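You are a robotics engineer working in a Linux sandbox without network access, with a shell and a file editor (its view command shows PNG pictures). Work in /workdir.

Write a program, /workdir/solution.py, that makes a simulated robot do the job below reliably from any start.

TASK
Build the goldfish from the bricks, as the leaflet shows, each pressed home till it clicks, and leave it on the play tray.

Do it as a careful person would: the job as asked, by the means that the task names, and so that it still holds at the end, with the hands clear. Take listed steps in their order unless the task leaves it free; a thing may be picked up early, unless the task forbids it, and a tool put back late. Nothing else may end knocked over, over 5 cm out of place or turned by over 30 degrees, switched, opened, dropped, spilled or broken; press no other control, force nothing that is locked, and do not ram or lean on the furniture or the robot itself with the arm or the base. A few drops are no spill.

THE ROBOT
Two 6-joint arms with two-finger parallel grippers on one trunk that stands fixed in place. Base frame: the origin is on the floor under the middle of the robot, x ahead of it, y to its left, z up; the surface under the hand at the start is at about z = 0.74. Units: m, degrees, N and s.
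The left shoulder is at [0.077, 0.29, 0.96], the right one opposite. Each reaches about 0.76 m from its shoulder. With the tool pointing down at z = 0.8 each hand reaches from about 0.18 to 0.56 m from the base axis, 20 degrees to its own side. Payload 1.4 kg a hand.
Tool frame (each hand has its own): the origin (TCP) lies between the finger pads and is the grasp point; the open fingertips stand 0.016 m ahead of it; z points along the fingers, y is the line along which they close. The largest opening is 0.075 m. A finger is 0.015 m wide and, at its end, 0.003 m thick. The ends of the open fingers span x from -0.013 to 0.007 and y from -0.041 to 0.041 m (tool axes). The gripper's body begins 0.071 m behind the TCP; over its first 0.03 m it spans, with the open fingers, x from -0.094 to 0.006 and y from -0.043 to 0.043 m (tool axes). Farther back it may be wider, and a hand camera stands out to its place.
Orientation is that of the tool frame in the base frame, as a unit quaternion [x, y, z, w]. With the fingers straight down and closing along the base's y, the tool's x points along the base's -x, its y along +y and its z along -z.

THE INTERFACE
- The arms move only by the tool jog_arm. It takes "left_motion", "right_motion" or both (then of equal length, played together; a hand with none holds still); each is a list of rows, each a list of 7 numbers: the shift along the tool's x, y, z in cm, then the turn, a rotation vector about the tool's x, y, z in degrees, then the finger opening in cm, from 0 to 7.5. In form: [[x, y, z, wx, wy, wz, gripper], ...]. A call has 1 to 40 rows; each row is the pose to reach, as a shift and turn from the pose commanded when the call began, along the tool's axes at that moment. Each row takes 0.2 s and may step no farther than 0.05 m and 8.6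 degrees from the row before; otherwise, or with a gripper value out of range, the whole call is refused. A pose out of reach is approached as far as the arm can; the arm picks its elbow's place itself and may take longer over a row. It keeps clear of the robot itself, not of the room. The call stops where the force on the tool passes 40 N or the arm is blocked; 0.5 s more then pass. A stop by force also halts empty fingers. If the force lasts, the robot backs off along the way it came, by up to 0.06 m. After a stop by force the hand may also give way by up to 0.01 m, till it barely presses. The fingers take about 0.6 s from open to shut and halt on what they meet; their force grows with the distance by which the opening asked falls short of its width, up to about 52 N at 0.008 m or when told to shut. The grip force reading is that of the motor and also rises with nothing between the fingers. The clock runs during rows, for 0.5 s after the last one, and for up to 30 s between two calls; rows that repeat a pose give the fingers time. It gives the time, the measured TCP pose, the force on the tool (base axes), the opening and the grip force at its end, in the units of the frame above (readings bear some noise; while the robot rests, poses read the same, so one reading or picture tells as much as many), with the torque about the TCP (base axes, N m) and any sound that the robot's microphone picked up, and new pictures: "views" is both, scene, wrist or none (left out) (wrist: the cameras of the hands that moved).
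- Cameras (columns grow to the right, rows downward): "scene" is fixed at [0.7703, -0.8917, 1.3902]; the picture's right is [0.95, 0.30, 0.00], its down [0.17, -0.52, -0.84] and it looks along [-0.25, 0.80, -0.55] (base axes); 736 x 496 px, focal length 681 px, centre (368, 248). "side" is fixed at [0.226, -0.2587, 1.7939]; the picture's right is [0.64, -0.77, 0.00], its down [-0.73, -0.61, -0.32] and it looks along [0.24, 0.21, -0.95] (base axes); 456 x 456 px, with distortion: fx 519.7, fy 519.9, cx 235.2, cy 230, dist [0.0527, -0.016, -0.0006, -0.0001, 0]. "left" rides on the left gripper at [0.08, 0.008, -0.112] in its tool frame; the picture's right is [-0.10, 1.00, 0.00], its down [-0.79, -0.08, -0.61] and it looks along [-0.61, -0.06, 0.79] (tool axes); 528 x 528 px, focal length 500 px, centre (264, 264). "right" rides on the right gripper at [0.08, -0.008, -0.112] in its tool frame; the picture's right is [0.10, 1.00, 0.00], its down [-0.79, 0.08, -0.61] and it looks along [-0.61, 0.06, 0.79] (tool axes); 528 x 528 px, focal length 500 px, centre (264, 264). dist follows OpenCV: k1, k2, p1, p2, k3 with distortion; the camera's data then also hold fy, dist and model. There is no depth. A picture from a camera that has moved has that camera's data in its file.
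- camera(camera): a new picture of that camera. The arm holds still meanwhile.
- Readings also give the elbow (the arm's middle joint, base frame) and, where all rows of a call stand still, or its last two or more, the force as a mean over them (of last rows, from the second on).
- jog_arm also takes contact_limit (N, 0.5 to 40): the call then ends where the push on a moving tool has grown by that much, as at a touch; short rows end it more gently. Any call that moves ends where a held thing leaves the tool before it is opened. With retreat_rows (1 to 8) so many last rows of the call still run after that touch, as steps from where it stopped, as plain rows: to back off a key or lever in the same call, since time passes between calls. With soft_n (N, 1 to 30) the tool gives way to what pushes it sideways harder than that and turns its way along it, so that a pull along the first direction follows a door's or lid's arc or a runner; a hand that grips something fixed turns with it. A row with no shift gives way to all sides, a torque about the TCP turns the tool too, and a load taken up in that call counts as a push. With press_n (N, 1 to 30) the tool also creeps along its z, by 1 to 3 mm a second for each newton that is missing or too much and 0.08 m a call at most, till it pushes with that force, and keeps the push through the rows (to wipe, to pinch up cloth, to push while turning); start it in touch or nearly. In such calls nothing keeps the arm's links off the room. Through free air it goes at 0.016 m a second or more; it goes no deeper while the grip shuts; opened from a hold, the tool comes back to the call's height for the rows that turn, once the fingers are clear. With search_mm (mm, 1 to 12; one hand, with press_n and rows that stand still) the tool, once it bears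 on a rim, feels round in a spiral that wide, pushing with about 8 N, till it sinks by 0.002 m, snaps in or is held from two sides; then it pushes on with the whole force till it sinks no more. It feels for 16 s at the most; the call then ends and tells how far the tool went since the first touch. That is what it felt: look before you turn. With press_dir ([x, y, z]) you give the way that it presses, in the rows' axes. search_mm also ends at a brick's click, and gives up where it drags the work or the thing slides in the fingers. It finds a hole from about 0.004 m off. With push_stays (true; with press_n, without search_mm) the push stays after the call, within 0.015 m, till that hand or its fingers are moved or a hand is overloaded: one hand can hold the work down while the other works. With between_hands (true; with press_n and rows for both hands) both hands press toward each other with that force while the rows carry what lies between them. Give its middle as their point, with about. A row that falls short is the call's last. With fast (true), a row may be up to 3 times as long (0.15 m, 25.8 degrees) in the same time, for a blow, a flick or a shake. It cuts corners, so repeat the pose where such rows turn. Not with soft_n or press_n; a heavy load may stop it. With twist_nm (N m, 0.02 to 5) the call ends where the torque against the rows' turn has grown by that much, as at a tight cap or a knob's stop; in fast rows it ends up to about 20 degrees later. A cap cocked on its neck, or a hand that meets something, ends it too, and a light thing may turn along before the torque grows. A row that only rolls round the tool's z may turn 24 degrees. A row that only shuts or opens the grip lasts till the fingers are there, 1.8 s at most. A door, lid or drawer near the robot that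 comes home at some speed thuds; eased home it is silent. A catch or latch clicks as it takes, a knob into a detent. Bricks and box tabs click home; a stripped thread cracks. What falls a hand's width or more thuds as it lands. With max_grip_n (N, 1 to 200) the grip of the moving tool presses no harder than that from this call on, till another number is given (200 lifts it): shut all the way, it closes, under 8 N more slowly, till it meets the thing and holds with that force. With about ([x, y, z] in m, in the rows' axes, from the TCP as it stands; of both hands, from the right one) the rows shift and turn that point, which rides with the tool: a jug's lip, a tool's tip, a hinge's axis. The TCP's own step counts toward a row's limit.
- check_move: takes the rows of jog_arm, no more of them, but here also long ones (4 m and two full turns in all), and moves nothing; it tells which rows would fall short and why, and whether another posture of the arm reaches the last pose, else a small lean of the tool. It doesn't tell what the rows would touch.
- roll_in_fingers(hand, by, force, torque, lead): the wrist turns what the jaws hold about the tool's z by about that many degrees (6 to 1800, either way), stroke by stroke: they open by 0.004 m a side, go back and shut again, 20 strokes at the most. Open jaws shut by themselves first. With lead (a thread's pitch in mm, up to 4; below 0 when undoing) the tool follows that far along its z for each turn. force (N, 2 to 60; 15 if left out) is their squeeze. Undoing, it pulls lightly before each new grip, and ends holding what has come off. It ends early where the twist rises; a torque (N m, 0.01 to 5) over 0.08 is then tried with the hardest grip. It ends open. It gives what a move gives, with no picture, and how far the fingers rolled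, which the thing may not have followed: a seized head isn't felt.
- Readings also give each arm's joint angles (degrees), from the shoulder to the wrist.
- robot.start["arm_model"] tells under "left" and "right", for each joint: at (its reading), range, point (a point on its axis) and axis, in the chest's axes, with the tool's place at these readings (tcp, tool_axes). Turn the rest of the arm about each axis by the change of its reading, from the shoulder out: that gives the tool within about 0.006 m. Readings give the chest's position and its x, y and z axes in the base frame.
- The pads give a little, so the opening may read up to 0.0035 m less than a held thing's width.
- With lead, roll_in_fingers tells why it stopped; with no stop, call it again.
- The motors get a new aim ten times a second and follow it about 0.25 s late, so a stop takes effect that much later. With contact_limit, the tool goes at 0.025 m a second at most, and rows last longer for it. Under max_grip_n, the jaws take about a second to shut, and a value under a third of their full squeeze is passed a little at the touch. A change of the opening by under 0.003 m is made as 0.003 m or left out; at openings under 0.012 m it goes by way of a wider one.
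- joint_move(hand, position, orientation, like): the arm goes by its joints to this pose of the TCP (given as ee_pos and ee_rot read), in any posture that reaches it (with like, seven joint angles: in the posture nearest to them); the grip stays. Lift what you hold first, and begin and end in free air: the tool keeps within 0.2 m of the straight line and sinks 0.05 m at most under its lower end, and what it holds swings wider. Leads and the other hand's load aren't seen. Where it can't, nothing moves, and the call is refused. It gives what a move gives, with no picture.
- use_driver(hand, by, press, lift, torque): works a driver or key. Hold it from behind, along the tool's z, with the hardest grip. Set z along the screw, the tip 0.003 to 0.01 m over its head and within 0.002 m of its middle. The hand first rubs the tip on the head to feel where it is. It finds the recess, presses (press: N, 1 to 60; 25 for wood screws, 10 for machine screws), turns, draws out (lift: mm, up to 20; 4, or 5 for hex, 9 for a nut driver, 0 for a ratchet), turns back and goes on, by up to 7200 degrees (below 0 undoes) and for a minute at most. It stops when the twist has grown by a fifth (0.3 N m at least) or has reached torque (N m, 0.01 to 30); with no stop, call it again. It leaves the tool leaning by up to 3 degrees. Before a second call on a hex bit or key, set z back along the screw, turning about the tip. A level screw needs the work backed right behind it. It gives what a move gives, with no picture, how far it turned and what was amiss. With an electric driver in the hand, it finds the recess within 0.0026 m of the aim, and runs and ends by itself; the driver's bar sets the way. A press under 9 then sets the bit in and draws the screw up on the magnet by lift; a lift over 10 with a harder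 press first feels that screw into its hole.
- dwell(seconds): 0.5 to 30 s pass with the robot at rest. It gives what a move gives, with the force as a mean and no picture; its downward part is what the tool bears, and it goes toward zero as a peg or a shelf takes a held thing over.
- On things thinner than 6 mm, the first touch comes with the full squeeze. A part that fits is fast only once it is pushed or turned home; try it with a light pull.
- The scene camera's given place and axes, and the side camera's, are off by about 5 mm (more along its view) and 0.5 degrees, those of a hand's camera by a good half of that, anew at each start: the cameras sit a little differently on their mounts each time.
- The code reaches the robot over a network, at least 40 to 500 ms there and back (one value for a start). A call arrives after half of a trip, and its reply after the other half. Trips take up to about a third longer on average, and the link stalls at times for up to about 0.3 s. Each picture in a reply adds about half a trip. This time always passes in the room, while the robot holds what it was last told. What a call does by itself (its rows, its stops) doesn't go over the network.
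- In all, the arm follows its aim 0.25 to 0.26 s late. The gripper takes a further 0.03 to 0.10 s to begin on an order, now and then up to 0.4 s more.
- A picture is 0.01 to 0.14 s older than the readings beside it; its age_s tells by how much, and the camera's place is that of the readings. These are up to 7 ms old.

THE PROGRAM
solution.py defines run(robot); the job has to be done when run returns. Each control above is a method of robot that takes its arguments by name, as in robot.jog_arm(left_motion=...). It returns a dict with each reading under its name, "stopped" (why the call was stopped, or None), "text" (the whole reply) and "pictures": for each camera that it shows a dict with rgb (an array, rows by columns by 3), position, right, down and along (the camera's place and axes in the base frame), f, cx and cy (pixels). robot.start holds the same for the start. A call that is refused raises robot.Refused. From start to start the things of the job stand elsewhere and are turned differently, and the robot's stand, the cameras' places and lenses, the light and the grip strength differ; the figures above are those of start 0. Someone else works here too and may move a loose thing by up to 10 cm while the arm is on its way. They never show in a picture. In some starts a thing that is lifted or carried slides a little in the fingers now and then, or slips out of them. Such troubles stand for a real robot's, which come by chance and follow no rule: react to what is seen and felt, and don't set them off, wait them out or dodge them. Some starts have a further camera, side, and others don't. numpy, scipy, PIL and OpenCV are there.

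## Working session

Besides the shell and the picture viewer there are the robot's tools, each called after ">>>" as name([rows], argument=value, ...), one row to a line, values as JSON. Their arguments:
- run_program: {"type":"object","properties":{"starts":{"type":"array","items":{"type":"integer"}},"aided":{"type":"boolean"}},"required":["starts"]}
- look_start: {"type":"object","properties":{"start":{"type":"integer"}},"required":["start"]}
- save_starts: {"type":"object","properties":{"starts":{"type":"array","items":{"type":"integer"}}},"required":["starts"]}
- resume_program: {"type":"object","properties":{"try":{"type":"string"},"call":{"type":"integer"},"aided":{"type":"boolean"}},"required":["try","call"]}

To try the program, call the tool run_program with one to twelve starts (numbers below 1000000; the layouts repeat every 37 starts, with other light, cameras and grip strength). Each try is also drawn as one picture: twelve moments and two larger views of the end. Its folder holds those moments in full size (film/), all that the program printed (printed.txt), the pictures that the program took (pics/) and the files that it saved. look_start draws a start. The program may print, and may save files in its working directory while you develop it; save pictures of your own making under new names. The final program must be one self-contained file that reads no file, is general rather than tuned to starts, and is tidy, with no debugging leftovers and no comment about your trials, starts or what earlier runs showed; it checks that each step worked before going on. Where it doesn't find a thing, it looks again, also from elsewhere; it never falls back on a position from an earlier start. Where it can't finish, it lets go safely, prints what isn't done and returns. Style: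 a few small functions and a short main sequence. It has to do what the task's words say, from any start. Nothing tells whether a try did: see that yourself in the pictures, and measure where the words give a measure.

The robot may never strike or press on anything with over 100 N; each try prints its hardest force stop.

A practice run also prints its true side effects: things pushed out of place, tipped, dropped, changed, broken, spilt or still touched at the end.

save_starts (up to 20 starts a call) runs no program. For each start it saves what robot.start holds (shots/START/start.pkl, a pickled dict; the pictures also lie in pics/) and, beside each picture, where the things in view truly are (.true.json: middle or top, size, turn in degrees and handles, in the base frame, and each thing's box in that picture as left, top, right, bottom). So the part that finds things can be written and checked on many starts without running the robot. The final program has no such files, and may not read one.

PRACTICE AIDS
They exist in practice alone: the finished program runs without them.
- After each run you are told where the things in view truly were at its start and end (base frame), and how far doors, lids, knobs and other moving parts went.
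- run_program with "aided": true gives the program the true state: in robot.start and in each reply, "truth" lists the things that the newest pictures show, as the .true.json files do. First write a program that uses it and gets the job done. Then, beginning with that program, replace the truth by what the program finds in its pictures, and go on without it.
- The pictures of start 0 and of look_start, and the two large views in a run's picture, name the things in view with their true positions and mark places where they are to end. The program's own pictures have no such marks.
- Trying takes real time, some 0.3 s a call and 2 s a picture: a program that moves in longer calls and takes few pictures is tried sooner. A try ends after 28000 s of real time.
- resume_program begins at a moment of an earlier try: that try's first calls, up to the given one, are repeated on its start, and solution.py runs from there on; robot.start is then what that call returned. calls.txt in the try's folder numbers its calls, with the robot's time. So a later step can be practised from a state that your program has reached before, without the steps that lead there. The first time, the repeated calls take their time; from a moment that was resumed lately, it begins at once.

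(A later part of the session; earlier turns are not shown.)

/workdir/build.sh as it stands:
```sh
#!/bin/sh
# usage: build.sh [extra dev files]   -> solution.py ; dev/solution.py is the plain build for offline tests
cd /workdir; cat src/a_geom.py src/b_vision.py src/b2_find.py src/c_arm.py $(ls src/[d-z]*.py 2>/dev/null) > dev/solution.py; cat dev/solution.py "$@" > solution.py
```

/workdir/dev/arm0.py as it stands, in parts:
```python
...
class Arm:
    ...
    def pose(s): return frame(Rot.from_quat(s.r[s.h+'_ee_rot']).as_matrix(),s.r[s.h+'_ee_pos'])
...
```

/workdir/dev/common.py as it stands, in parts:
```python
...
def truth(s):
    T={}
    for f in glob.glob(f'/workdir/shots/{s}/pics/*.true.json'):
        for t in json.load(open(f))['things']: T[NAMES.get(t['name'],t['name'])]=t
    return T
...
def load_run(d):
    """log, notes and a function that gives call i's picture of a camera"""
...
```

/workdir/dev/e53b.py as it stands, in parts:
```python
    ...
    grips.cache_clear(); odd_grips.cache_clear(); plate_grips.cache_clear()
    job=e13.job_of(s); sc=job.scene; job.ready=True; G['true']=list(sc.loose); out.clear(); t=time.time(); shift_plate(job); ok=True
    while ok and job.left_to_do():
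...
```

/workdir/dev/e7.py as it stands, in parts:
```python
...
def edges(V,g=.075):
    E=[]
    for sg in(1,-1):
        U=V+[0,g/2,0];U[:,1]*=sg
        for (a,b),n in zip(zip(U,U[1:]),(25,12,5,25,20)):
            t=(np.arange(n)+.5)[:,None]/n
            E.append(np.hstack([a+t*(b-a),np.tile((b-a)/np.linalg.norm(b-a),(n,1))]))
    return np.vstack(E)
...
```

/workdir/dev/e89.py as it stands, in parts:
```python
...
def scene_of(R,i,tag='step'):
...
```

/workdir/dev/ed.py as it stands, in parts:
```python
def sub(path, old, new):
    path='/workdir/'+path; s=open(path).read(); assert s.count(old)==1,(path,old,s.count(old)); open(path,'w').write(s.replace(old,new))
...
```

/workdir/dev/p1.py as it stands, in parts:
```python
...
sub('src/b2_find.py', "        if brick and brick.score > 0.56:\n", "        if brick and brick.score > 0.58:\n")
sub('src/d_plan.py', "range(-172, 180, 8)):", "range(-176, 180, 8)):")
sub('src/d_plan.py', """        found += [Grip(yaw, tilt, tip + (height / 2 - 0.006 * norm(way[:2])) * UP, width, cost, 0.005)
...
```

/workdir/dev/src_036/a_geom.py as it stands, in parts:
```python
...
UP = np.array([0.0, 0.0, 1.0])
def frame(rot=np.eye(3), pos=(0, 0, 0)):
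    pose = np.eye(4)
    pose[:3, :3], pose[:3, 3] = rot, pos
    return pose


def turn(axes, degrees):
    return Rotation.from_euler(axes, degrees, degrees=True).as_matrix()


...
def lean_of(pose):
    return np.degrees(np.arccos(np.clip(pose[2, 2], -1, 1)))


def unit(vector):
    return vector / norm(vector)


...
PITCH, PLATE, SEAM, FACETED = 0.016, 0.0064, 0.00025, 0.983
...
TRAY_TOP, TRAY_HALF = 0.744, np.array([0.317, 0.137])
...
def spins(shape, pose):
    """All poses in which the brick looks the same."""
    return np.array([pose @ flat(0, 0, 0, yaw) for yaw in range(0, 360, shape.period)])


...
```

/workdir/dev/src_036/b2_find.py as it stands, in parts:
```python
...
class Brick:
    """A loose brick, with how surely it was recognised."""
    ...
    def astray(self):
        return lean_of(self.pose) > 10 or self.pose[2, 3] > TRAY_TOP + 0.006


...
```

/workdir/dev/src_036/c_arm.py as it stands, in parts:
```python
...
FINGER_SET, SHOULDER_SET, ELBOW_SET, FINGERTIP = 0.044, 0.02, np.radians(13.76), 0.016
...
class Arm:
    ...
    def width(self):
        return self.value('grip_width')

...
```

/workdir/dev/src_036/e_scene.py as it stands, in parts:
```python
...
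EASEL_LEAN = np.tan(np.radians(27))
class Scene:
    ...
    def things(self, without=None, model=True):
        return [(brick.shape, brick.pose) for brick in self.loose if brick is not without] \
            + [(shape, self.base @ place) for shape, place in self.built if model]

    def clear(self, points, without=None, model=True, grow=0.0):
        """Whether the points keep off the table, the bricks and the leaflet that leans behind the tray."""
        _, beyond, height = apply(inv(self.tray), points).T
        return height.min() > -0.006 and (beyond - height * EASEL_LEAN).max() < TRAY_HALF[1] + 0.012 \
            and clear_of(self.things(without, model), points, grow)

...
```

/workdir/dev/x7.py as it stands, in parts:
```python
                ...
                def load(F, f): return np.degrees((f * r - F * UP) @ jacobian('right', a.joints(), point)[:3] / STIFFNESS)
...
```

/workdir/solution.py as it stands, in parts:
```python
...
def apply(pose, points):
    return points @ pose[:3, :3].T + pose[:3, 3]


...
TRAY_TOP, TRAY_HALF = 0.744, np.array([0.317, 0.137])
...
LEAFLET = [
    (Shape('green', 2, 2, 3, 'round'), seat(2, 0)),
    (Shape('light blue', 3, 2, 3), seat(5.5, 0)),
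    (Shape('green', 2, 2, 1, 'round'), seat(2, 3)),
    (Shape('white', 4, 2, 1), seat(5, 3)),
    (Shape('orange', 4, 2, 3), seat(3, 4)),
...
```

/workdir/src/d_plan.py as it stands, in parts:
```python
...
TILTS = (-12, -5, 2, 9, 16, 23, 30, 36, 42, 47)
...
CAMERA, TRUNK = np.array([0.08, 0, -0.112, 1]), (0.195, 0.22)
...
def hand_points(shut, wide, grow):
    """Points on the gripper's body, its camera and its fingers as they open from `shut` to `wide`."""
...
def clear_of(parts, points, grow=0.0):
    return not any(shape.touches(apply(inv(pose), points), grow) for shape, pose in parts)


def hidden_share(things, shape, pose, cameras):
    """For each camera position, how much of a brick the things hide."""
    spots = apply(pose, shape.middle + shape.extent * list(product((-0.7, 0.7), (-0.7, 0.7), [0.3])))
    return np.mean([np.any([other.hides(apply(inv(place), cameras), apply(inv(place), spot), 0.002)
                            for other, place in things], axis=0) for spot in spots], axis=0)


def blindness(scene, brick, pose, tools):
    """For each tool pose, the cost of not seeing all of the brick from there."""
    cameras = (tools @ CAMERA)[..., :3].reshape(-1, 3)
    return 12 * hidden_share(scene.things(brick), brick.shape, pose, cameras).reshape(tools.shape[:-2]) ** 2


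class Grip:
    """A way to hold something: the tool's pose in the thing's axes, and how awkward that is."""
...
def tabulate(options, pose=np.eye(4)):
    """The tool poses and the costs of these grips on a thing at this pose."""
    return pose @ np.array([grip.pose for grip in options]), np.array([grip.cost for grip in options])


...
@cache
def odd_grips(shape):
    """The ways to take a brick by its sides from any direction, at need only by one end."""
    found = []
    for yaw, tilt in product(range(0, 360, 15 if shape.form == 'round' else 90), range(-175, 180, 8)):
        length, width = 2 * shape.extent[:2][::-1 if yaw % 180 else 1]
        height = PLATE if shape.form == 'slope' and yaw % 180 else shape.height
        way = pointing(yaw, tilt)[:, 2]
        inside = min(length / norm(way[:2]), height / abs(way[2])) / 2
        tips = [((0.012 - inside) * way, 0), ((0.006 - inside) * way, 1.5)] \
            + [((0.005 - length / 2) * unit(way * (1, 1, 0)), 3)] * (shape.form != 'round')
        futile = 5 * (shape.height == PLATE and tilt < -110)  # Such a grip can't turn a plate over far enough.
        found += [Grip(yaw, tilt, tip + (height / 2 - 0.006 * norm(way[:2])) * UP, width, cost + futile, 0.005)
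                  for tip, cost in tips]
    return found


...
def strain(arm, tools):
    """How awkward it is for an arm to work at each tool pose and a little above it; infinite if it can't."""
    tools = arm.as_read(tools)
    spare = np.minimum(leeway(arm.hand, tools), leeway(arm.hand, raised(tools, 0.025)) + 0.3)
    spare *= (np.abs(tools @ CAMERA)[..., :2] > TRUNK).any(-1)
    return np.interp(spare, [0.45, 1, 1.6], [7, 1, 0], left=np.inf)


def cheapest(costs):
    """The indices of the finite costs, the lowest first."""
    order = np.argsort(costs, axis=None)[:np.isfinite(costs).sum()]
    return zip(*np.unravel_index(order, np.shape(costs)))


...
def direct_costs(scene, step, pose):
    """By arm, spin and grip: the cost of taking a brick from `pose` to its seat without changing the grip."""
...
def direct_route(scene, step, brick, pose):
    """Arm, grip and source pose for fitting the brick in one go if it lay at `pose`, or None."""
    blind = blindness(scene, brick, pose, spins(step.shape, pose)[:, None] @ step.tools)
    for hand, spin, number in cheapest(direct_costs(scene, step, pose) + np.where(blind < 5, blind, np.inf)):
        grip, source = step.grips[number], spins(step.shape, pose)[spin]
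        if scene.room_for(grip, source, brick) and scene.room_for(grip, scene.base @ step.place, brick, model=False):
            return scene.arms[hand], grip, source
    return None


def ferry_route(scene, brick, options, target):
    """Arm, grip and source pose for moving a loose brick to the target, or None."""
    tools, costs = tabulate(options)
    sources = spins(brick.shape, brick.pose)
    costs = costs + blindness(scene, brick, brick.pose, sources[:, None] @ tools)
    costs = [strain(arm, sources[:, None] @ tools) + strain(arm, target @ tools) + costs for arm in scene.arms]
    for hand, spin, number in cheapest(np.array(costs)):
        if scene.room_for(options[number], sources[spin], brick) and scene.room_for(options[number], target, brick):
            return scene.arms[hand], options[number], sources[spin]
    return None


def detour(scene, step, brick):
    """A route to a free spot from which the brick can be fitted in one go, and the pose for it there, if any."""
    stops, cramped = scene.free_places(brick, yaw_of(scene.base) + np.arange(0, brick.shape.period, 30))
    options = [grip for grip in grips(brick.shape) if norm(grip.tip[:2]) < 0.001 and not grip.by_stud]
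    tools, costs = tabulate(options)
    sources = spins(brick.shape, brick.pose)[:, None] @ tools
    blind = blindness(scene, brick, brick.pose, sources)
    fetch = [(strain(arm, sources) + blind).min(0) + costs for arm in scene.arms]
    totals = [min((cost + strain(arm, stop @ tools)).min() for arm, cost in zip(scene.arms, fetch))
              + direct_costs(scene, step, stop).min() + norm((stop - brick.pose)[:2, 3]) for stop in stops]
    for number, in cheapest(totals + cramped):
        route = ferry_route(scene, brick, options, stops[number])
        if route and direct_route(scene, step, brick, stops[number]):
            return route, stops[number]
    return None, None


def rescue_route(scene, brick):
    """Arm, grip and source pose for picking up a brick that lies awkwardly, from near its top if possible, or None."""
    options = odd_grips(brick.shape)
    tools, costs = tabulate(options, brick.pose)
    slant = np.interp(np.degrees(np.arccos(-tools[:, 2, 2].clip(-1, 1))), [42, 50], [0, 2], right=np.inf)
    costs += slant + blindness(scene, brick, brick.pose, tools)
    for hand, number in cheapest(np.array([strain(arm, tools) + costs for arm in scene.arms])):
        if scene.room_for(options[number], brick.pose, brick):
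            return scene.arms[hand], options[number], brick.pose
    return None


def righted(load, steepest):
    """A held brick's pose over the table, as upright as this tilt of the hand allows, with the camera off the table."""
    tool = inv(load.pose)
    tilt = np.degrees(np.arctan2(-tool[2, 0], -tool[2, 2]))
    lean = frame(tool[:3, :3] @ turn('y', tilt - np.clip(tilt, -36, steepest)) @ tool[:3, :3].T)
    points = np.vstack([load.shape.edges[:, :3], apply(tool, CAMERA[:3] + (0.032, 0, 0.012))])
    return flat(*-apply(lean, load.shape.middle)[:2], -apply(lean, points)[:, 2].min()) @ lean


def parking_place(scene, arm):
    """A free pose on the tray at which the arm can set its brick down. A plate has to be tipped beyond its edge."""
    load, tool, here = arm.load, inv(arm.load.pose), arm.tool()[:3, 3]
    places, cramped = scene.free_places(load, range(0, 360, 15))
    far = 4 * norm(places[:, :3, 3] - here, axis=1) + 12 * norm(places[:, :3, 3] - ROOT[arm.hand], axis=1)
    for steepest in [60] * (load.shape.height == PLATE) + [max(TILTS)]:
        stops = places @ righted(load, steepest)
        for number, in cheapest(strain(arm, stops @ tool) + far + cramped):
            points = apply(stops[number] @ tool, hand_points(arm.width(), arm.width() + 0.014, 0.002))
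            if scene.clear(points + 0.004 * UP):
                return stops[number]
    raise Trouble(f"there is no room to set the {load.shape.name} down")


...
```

View /workdir/dev/v.png

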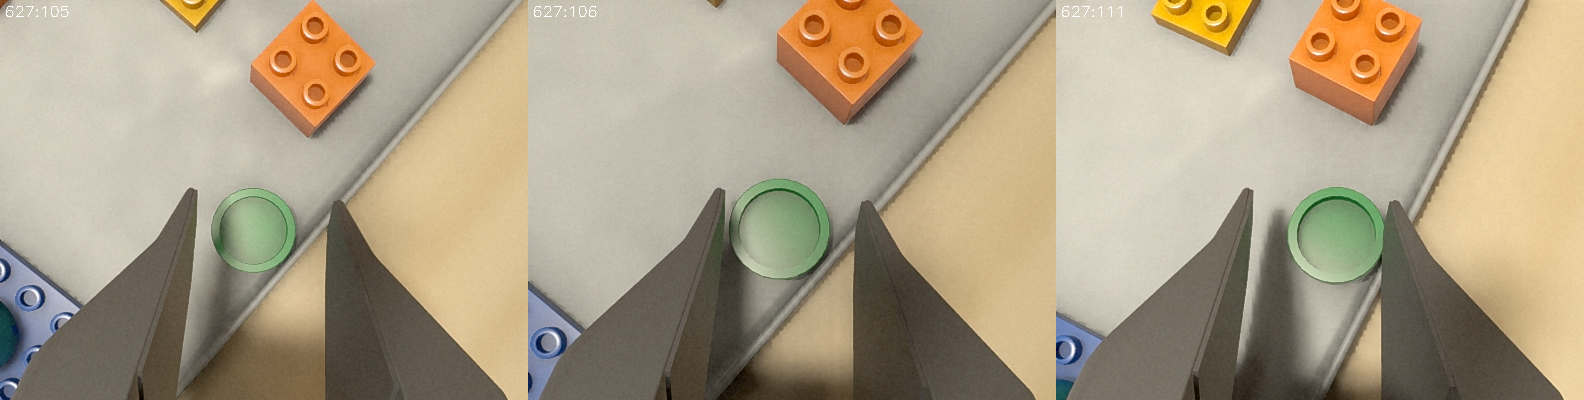

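```bash
cd /workdir/dev; python - <<'E'
from common import *
print(truth(0)['play tray'])
E
cat > e90.py <<'E'
"""how near the tray's edge loose bricks were noted, and the error of the tray pose against the bricks"""
from common import *
from solution import *
res=[]
for d in sorted(glob.glob('/workdir/runs/02[89]_*')+glob.glob('/workdir/runs/031_*')):
    if not os.path.exists(d+'/log.pkl'): continue
    log,notes=pickle.load(open(d+'/log.pkl','rb')); near={}
    first=None
    for n in notes:
        if n[1]!='step': continue
        st=n[2]
        for k,p,s in st['loose']:
            c=apply(inv(st['tray'])@p,LEAFLET[k][0].corners); g=(TRAY_HALF-np.abs(c[:,:2])).min()
            near[k]=min(near.get(k,1),g)
        if first is None: first={k:(inv(st['tray'])@p)[:2,3]*1000 for k,p,s in st['loose']}
    k=min(near,key=near.get); print(d[-3:],LEAFLET[k][0].name,round(near[k]*1000),np.abs(first.get(12,0)).round(),np.abs(first.get(10,0)).round(),np.abs(first.get(7,0)).round())
E
timeout 300 python e90.py
```

```text
{'name': 'play tray', 'top': [0.532, -0.088, 0.744], 'size': [0.634, 0.274], 'yaw': -89.0}
555 white 1x2 brick 11 [290. 104.] [210.  77.] [266.  96.]
556 white 1x2 brick -23 [283. 106.] [211. 100.] [256.  79.]
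558 white 1x2 brick 16 [280. 112.] [208.  87.] [258.  83.]
562 white 1x2 brick 17 [284. 104.] [213.  94.] [262.  92.]
563 white 1x2 brick 12 [276. 116.] [211.  96.] [252.  78.]
565 white 1x2 brick 9 [291. 104.] [193. 106.] [270.  92.]
566 white 1x2 brick 15 [284. 114.] [210.  98.] [263.  87.]
567 orange 2x4 plate 21 [278. 100.] [206.  92.] [259. 100.]
569 orange 2x4 brick 12 [287. 103.] [209.  95.] [272.  96.]
570 white 1x2 brick 15 [286. 110.] [203.  91.] [266.  92.]
572 black 1x1 round brick 14 [281. 107.] [221.  94.] [263.  90.]
574 black 1x1 round brick 6 [283. 117.] [216. 108.] [264.  78.]Traceback (most recent call last):
  File "/workdir/dev/e90.py", line 16, in <module>
    k=min(near,key=near.get); print(d[-3:],LEAFLET[k][0].name,round(near[k]*1000),np.abs(first.get(12,0)).round(),np.abs(first.get(10,0)).round(),np.abs(first.get(7,0)).round())
ValueError: min() iterable argument is empty
```

```bash
cd /workdir/dev && python - <<'E'
from ed import sub
sub('src/d_plan.py','''def blindness(scene, brick, pose, tools):
    """For each tool pose, the cost of not seeing all of the brick from there."""
    cameras = (tools @ CAMERA)[..., :3].reshape(-1, 3)
    return 12 * hidden_share(scene.things(brick), brick.shape, pose, cameras).reshape(tools.shape[:-2]) ** 2
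''','''def hindrance(scene, brick, pose, tools):
    """For each tool pose, the cost of not seeing all of the brick, and of a fingertip that may meet the tray's rim."""
    cameras = (tools @ CAMERA)[..., :3].reshape(-1, 3)
    hidden = hidden_share(scene.things(brick), brick.shape, pose, cameras).reshape(tools.shape[:-2])
    gaps = np.abs(TRAY_HALF - np.abs(apply(inv(scene.tray) @ pose, brick.shape.corners)[:, :2])).min(0)
    crowded = np.abs(tools[..., :3, 1] @ scene.tray[:3, :2]) @ np.interp(gaps, [0.009, 0.015], [4, 0])
    return 12 * hidden ** 2 + crowded * (tools[..., 2, 3] + FINGERTIP * tools[..., 2, 2] < TRAY_TOP + PLATE)
''')
sub('src/d_plan.py','''    blind = blindness(scene, brick, pose, spins(step.shape, pose)[:, None] @ step.tools)
    for hand, spin, number in cheapest(direct_costs(scene, step, pose) + np.where(blind < 5, blind, np.inf)):''','''    extra = hindrance(scene, brick, pose, spins(step.shape, pose)[:, None] @ step.tools)
    for hand, spin, number in cheapest(direct_costs(scene, step, pose) + np.where(extra < 5, extra, np.inf)):''')
sub('src/d_plan.py','costs = costs + blindness(scene','costs = costs + hindrance(scene')
sub('src/d_plan.py','''    blind = blindness(scene, brick, brick.pose, sources)
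    fetch = [(strain(arm, sources) + blind).min(0)''','''    extra = hindrance(scene, brick, brick.pose, sources)
    fetch = [(strain(arm, sources) + extra).min(0)''')
sub('src/d_plan.py','slant + blindness(','slant + hindrance(')
sub('src/d_plan.py','''        futile = 5 * (shape.height == PLATE and tilt < -110)  # Such a grip can't turn a plate over far enough.
        found += [Grip(yaw, tilt, tip + (height / 2 - 0.006 * norm(way[:2])) * UP, width, cost + futile, 0.005)
''','''        futile = max(abs(leftover_lean(tilt, tipping_tilts(shape)[0])) - 35, 0) / 5
        found += [Grip(yaw, tilt, tip + (height / 2 - 0.006 * norm(way[:2])) * UP, width, cost + futile, 0.005)
''')
sub('src/d_plan.py','''@cache
def odd_grips(shape):''','''def tipping_tilts(shape):
    """The steepest tilts with which to set a brick down, the best first. A plate has to be tipped beyond its edge."""
    return [60] * (shape.height == PLATE) + [max(TILTS)]


def leftover_lean(tilt, steepest):
    """How far a brick that is held at this tilt still leans when the hand has turned it as upright as it can."""
    return tilt - np.clip(tilt, -36, steepest)


@cache
def odd_grips(shape):''')
sub('src/d_plan.py',"turn('y', tilt - np.clip(tilt, -36, steepest))","turn('y', leftover_lean(tilt, steepest))")
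sub('src/d_plan.py','''can set its brick down. A plate has to be tipped beyond its edge."""''','''can set its brick down."""''')
sub('src/d_plan.py',"for steepest in [60] * (load.shape.height == PLATE) + [max(TILTS)]:","for steepest in tipping_tilts(load.shape):")
E
cd .. && ./build.sh && cd dev && cat > e91.py <<'E'
from e89 import *
for run,calls in (('036_start629',(709,740,767,794,821)),('036_start626',(257,381,409,436,549,576)),('036_start627',(104,131,158))):
    R=load_run(run)
    for i in calls:
        sc=scene_of(R,i); b=[b for b in sc.loose if b.astray()][0]; r=rescue_route(sc,b)
        if not r: print(i,None); continue
        a,g,p=r; t=p@g.pose
        print(i,a.hand,g.yaw,g.tilt,g.tip*1000,round(g.cost,1),'world',round(np.degrees(np.arccos(-t[2,2]))),'y.tray',t[:3,1]@sc.tray[:3,:2],'z',round(b.pose[2,3]*1000),round(apply(b.pose,b.shape.edges[:,:3])[:,2].min()*1000))
E
timeout 300 python e91.py
```

```text
709 right 180 -127 [-3.16  0.    7.22] 24.5 world 14 y.tray [ 0.72 -0.7 ] z 760 744
740 right 180 -143 [-0.01  0.    9.58] 29.3 world 2 y.tray [-0.4   0.92] z 758 741
767 right 180 -119 [-10.5    0.     3.78] 23.6 world 20 y.tray [-0.5   0.87] z 752 736
794 right 180 -127 [-3.16  0.    7.22] 24.5 world 14 y.tray [-0.07  1.  ] z 761 744
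821 right 180 -127 [-3.16  0.    7.22] 24.5 world 14 y.tray [-0.06  1.  ] z 758 743
257 left 180 -119 [-10.5    0.     3.78] 23.6 world 19 y.tray [-0.86 -0.52] z 749 733
381 left 180 -143 [-0.01  0.    9.58] 29.3 world 4 y.tray [ 0.03 -1.  ] z 758 741
409 left 0 -135 [1.11 0.   8.49] 26.9 world 6 y.tray [-0.03 -1.  ] z 752 726
436 left 180 153 [-0.56  0.   10.69] 28.9 world 12 y.tray [-0.32  0.95] z 753 727
549 left 180 -143 [-0.01  0.    9.58] 29.3 world 2 y.tray [-0.04 -1.  ] z 749 733
576 left 180 -111 [-10.15   0.     5.7 ] 21.2 world 29 y.tray [-0.23 -0.97] z 756 740
104 right 15 145 [1.16 0.31 4.91] 25.4 world 36 y.tray [ 0.11 -0.99] z 756 745
131 right 135 145 [-3.28  3.28  9.83] 23.9 world 36 y.tray [ 0.73 -0.69] z 753 742
158 right 315 145 [ 0.85 -0.85  4.91] 25.4 world 35 y.tray [ 0.75 -0.66] z 756 745
```

```bash
cd /workdir/dev && cat > e92.py <<'E'
from e89 import *
for run,calls in (('036_start629',(740,767,794)),('036_start626',(257,381,576))):
    R=load_run(run)
    for i in calls:
        sc=scene_of(R,i); b=[b for b in sc.loose if b.astray()][0]
        opts=odd_grips(b.shape); tools,costs=tabulate(opts,b.pose); st=np.array([strain(a,tools) for a in sc.arms]).min(0)
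        for k,g in enumerate(opts):
            if g.yaw==180 and g.tilt in (-103,) and k%3==1:
                pts=apply(b.pose@g.pose,hand_points(g.width,g.wide,.002)); _,be,h=apply(inv(sc.tray),pts).T
                print(i,b.pose[:2,3],g.tilt,st[k].round(1),'low',(h.min()*1000).round(),'easel',(((be-h*EASEL_LEAN).max()-TRAY_HALF[1])*1000).round(),[s.name for s,p in sc.things(b) if not clear_of([(s,p)],pts)],'cam',(tools[k]@CAMERA)[:3])
E
timeout 300 python e92.py
```

```text
740 [ 0.45 -0.2 ] -103 0.0 low 8.0 easel -209.0 ['orange 2x4 brick', 'orange 2x4 plate', 'orange 2x2 sloped brick', 'red 2x2 sloped brick'] cam [ 0.38 -0.06  0.81]
767 [ 0.45 -0.23] -103 0.0 low 4.0 easel -203.0 ['orange 2x4 plate', 'red 2x2 sloped brick'] cam [ 0.37 -0.1   0.81]
794 [ 0.46 -0.25] -103 1.3 low 11.0 easel -192.0 ['orange 2x4 brick', 'orange 2x3 brick', 'yellow 2x4 plate', 'orange 2x3 plate', 'orange 2x2 sloped brick', 'orange 2x2 brick', 'white 1x2 brick', 'black 1x1 round brick', 'black 1x1 round brick', 'red 2x3 sloped brick'] cam [ 0.44 -0.09  0.81]
257 [0.56 0.22] -103 0.0 low 1.0 easel -77.0 ['orange 2x4 brick', 'yellow 2x4 plate', 'orange 2x4 plate', 'orange 2x2 sloped brick', 'orange 2x2 brick'] cam [0.43 0.14 0.81]
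381 [0.4  0.22] -103 inf low 7.0 easel -198.0 ['orange 2x3 brick', 'orange 2x4 plate', 'orange 2x3 plate', 'orange 2x2 brick'] cam [0.42 0.07 0.81]
576 [0.41 0.23] -103 1.1 low 6.0 easel -215.0 ['yellow 2x4 plate', 'orange 2x4 plate'] cam [0.38 0.08 0.81]
```

```bash
cd /workdir/dev && python - <<'E'
from ed import sub
sub('src/d_plan.py','''def righted(load, steepest):
    """A held brick's pose over the table, as upright as this tilt of the hand allows, with the camera off the table."""
    tool = inv(load.pose)
    tilt = np.degrees(np.arctan2(-tool[2, 0], -tool[2, 2]))
    lean = frame(tool[:3, :3] @ turn('y', leftover_lean(tilt, steepest)) @ tool[:3, :3].T)
''','''def leaning(load, angle):
    """A held brick's pose over the table when it leans between the fingers, with the camera off the table."""
    tool = inv(load.pose)
    lean = frame(tool[:3, :3] @ turn('y', angle) @ tool[:3, :3].T)
''')
sub('src/d_plan.py','''can set its brick down."""''','''can set its brick down, and take it anew if it isn't upright yet."""''')
sub('src/d_plan.py','''        stops = places @ righted(load, steepest)
        for number, in cheapest(strain(arm, stops @ tool) + far + cramped):
            points = apply(stops[number] @ tool, hand_points(arm.width(), arm.width() + 0.014, 0.002))
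            if scene.clear(points + 0.004 * UP):
                return stops[number]
''','''        lean = leftover_lean(np.degrees(np.arctan2(-tool[2, 0], -tool[2, 2])), steepest)
        stops, anew = places @ leaning(load, lean), tool @ frame(turn('y', np.clip(lean, -76, 76)))
        points = np.vstack([apply(pose, hand_points(arm.width(), arm.width() + 0.014, 0.002)) for pose in (tool, anew)])
        for number, in cheapest(np.maximum(strain(arm, stops @ tool), strain(arm, stops @ anew)) + far + cramped):
            if scene.clear(apply(stops[number], points) + 0.004 * UP):
                return stops[number]
''')
E
cd .. && ./build.sh && cd dev && cat > e91.py <<'E'
from e89 import *
for run,calls in (('036_start629',(709,740,767,794,821)),('036_start626',(257,381,409,436,549,576)),('036_start627',(104,131,158))):
    R=load_run(run)
    for i in calls:
        sc=scene_of(R,i); b=[b for b in sc.loose if b.astray()][0]; o=[]
        for k in range(3):
            r=rescue_route(sc,b)
            if not r: o.append(None); break
            a,g,p=r; sc.loose.remove(b); a.load=Brick(b.shape,inv(g.pose)); a.reply={**a.reply,a.hand+'_ee_pos':(p@g.pose)[:3,3],a.hand+'_grip_width':g.width}
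            stop=parking_place(sc,a); o.append((g.yaw,g.tilt,(stop[:2,3]*1000).round().tolist(),round(lean_of(stop))))
            if lean_of(stop)<66 or b.shape.form!='slope' or g.yaw!=180: break
            ax=np.cross(UP,stop[:3,2]); Rm=Rotation.from_rotvec(unit(ax)*np.radians(141-lean_of(stop))).as_matrix()@stop[:3,:3]
            q=frame(Rm,stop[:3,3]); q[2,3]+=TRAY_TOP-apply(q,b.shape.edges[:,:3])[:,2].min(); b=Brick(b.shape,q); sc.loose.append(b)
        print(i,o)
E
timeout 300 python e91.py; sed -i 's/blindness(/hindrance(/' e53.py e53b.py; sed -i 's/^    job=e13.job_of(s); sc=job.scene; job.ready=True;/    job=e13.job_of(s); sc=job.scene; job.ready=True; [setattr(b,"pose",flat(float(os.environ.get("BIAS",0)),0,0)@b.pose) for b in sc.loose];/' e53.py;  (BIAS=0.012 timeout 500 python e53.py 0 36 13 20 35 > /tmp/a.txt 2>&1 & BIAS=0.022 timeout 500 python e53.py 0 36 13 20 35 > /tmp/b.txt 2>&1; wait); cut -c1-220 /tmp/a.txt /tmp/b.txt
```

```text
709 [(180, -127, [439.0, -237.0], 91), (180, -103, [441.0, -235.0], 67), (180, -119, [439.0, -260.0], 83)]
740 [(180, -143, [439.0, -259.0], 107), (180, -95, [436.0, -259.0], 59)]
767 [(180, -119, [439.0, -237.0], 83), (180, -111, [440.0, -282.0], 75), (180, -95, [437.0, -281.0], 59)]
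794 [(180, -127, [439.0, -260.0], 91), (180, -95, [436.0, -259.0], 59)]
821 [(180, -127, [440.0, -283.0], 91), (180, -95, [437.0, -281.0], 59)]
257 [(180, -119, [416.0, 238.0], 83), (0, 97, [402.0, 223.0], 50)]
381 [(180, -143, [416.0, 238.0], 107), (0, 97, [406.0, 238.0], 50)]
409 [(0, -135, [414.0, 240.0], 99)]
436 [(180, 153, [400.0, 222.0], 106), (180, 97, [408.0, 239.0], 50)]
549 [(180, -143, [414.0, 239.0], 107), (180, -111, [416.0, 238.0], 75), (0, 97, [402.0, 223.0], 50)]
576 [(180, -111, [416.0, 238.0], 75), (0, 97, [402.0, 223.0], 50)]
104 [(15, 145, [443.0, -133.0], 85)]
131 [(135, 145, [444.0, -133.0], 85)]
158 [(315, 145, [440.0, -125.0], 85)]
36 OK r9 l47>l16 r2 l16 l23 r16>r16 r16 l30>r9 l36>l9 r23>r9 r16 l30>r2 l16 l23 l9s l30>l23 l16>l16  11
13 OK r9 l42>l16 r2 l16 l23 r16>r9 r9 l23>l23 l30>l9 r23 r9 l30>r2 l16 l2s l9s l23>l16 l9  8
20 OK r-5 r36>r2 r2 l16 l23 r2 r2 l42>r16 l42>r9 r9>r2 r2 l23>r2 l23 l23 l9>r16s(4) l42>r16 l30>r9  12
35 OK r9 l42>l16 r2 l9 l16 r16 r9 l30>r2 l36>l9 r16 r9 l23 l16 l23 l2s l30>l16 l23  5
36 OK r9 l47>r16 r9 l16 l23 r23>r16 r16 l30>r9 l42>l9 r23>r9 r16 l30>r2 l16 l23 l9s l30>r16 l23>l16  11
13 OK r9 l47>r9 r2 l16 l23 r23>r9 r9 l23>l23 l36>l9 r23>r2 r9 l30>r2 l16 l2s l9s l36>r16 l16  9
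20 OK r-5 r36>r2 r2 l16>r23 l30>r2 r2 r2 l47>r9 l47>r9 r9>r2 r2 l23>r2 l23 l23 l9>r16s(4) l42>r9 l30>r9  12
35 OK r9 l47>r9 r2 l9 l16 r16 r9 l30>r2 l36>l9 r23 r9 l23 l16 l23 l2s l30>l16 l16>l9  7
```

```bash
cd /workdir && python dev/lint.py | grep -v "unused local"; awk 'length>120' solution.py | head; ./build.sh dev/tap.py dev/trace.py && python -c "import solution"
```

```text
unused attrs {'__init__'}
unknown attrs {'joint_move', 'reduceat', 'camera', 'Refused', 'default_rng', 'start', 'uniform', 'jog_arm'}
```

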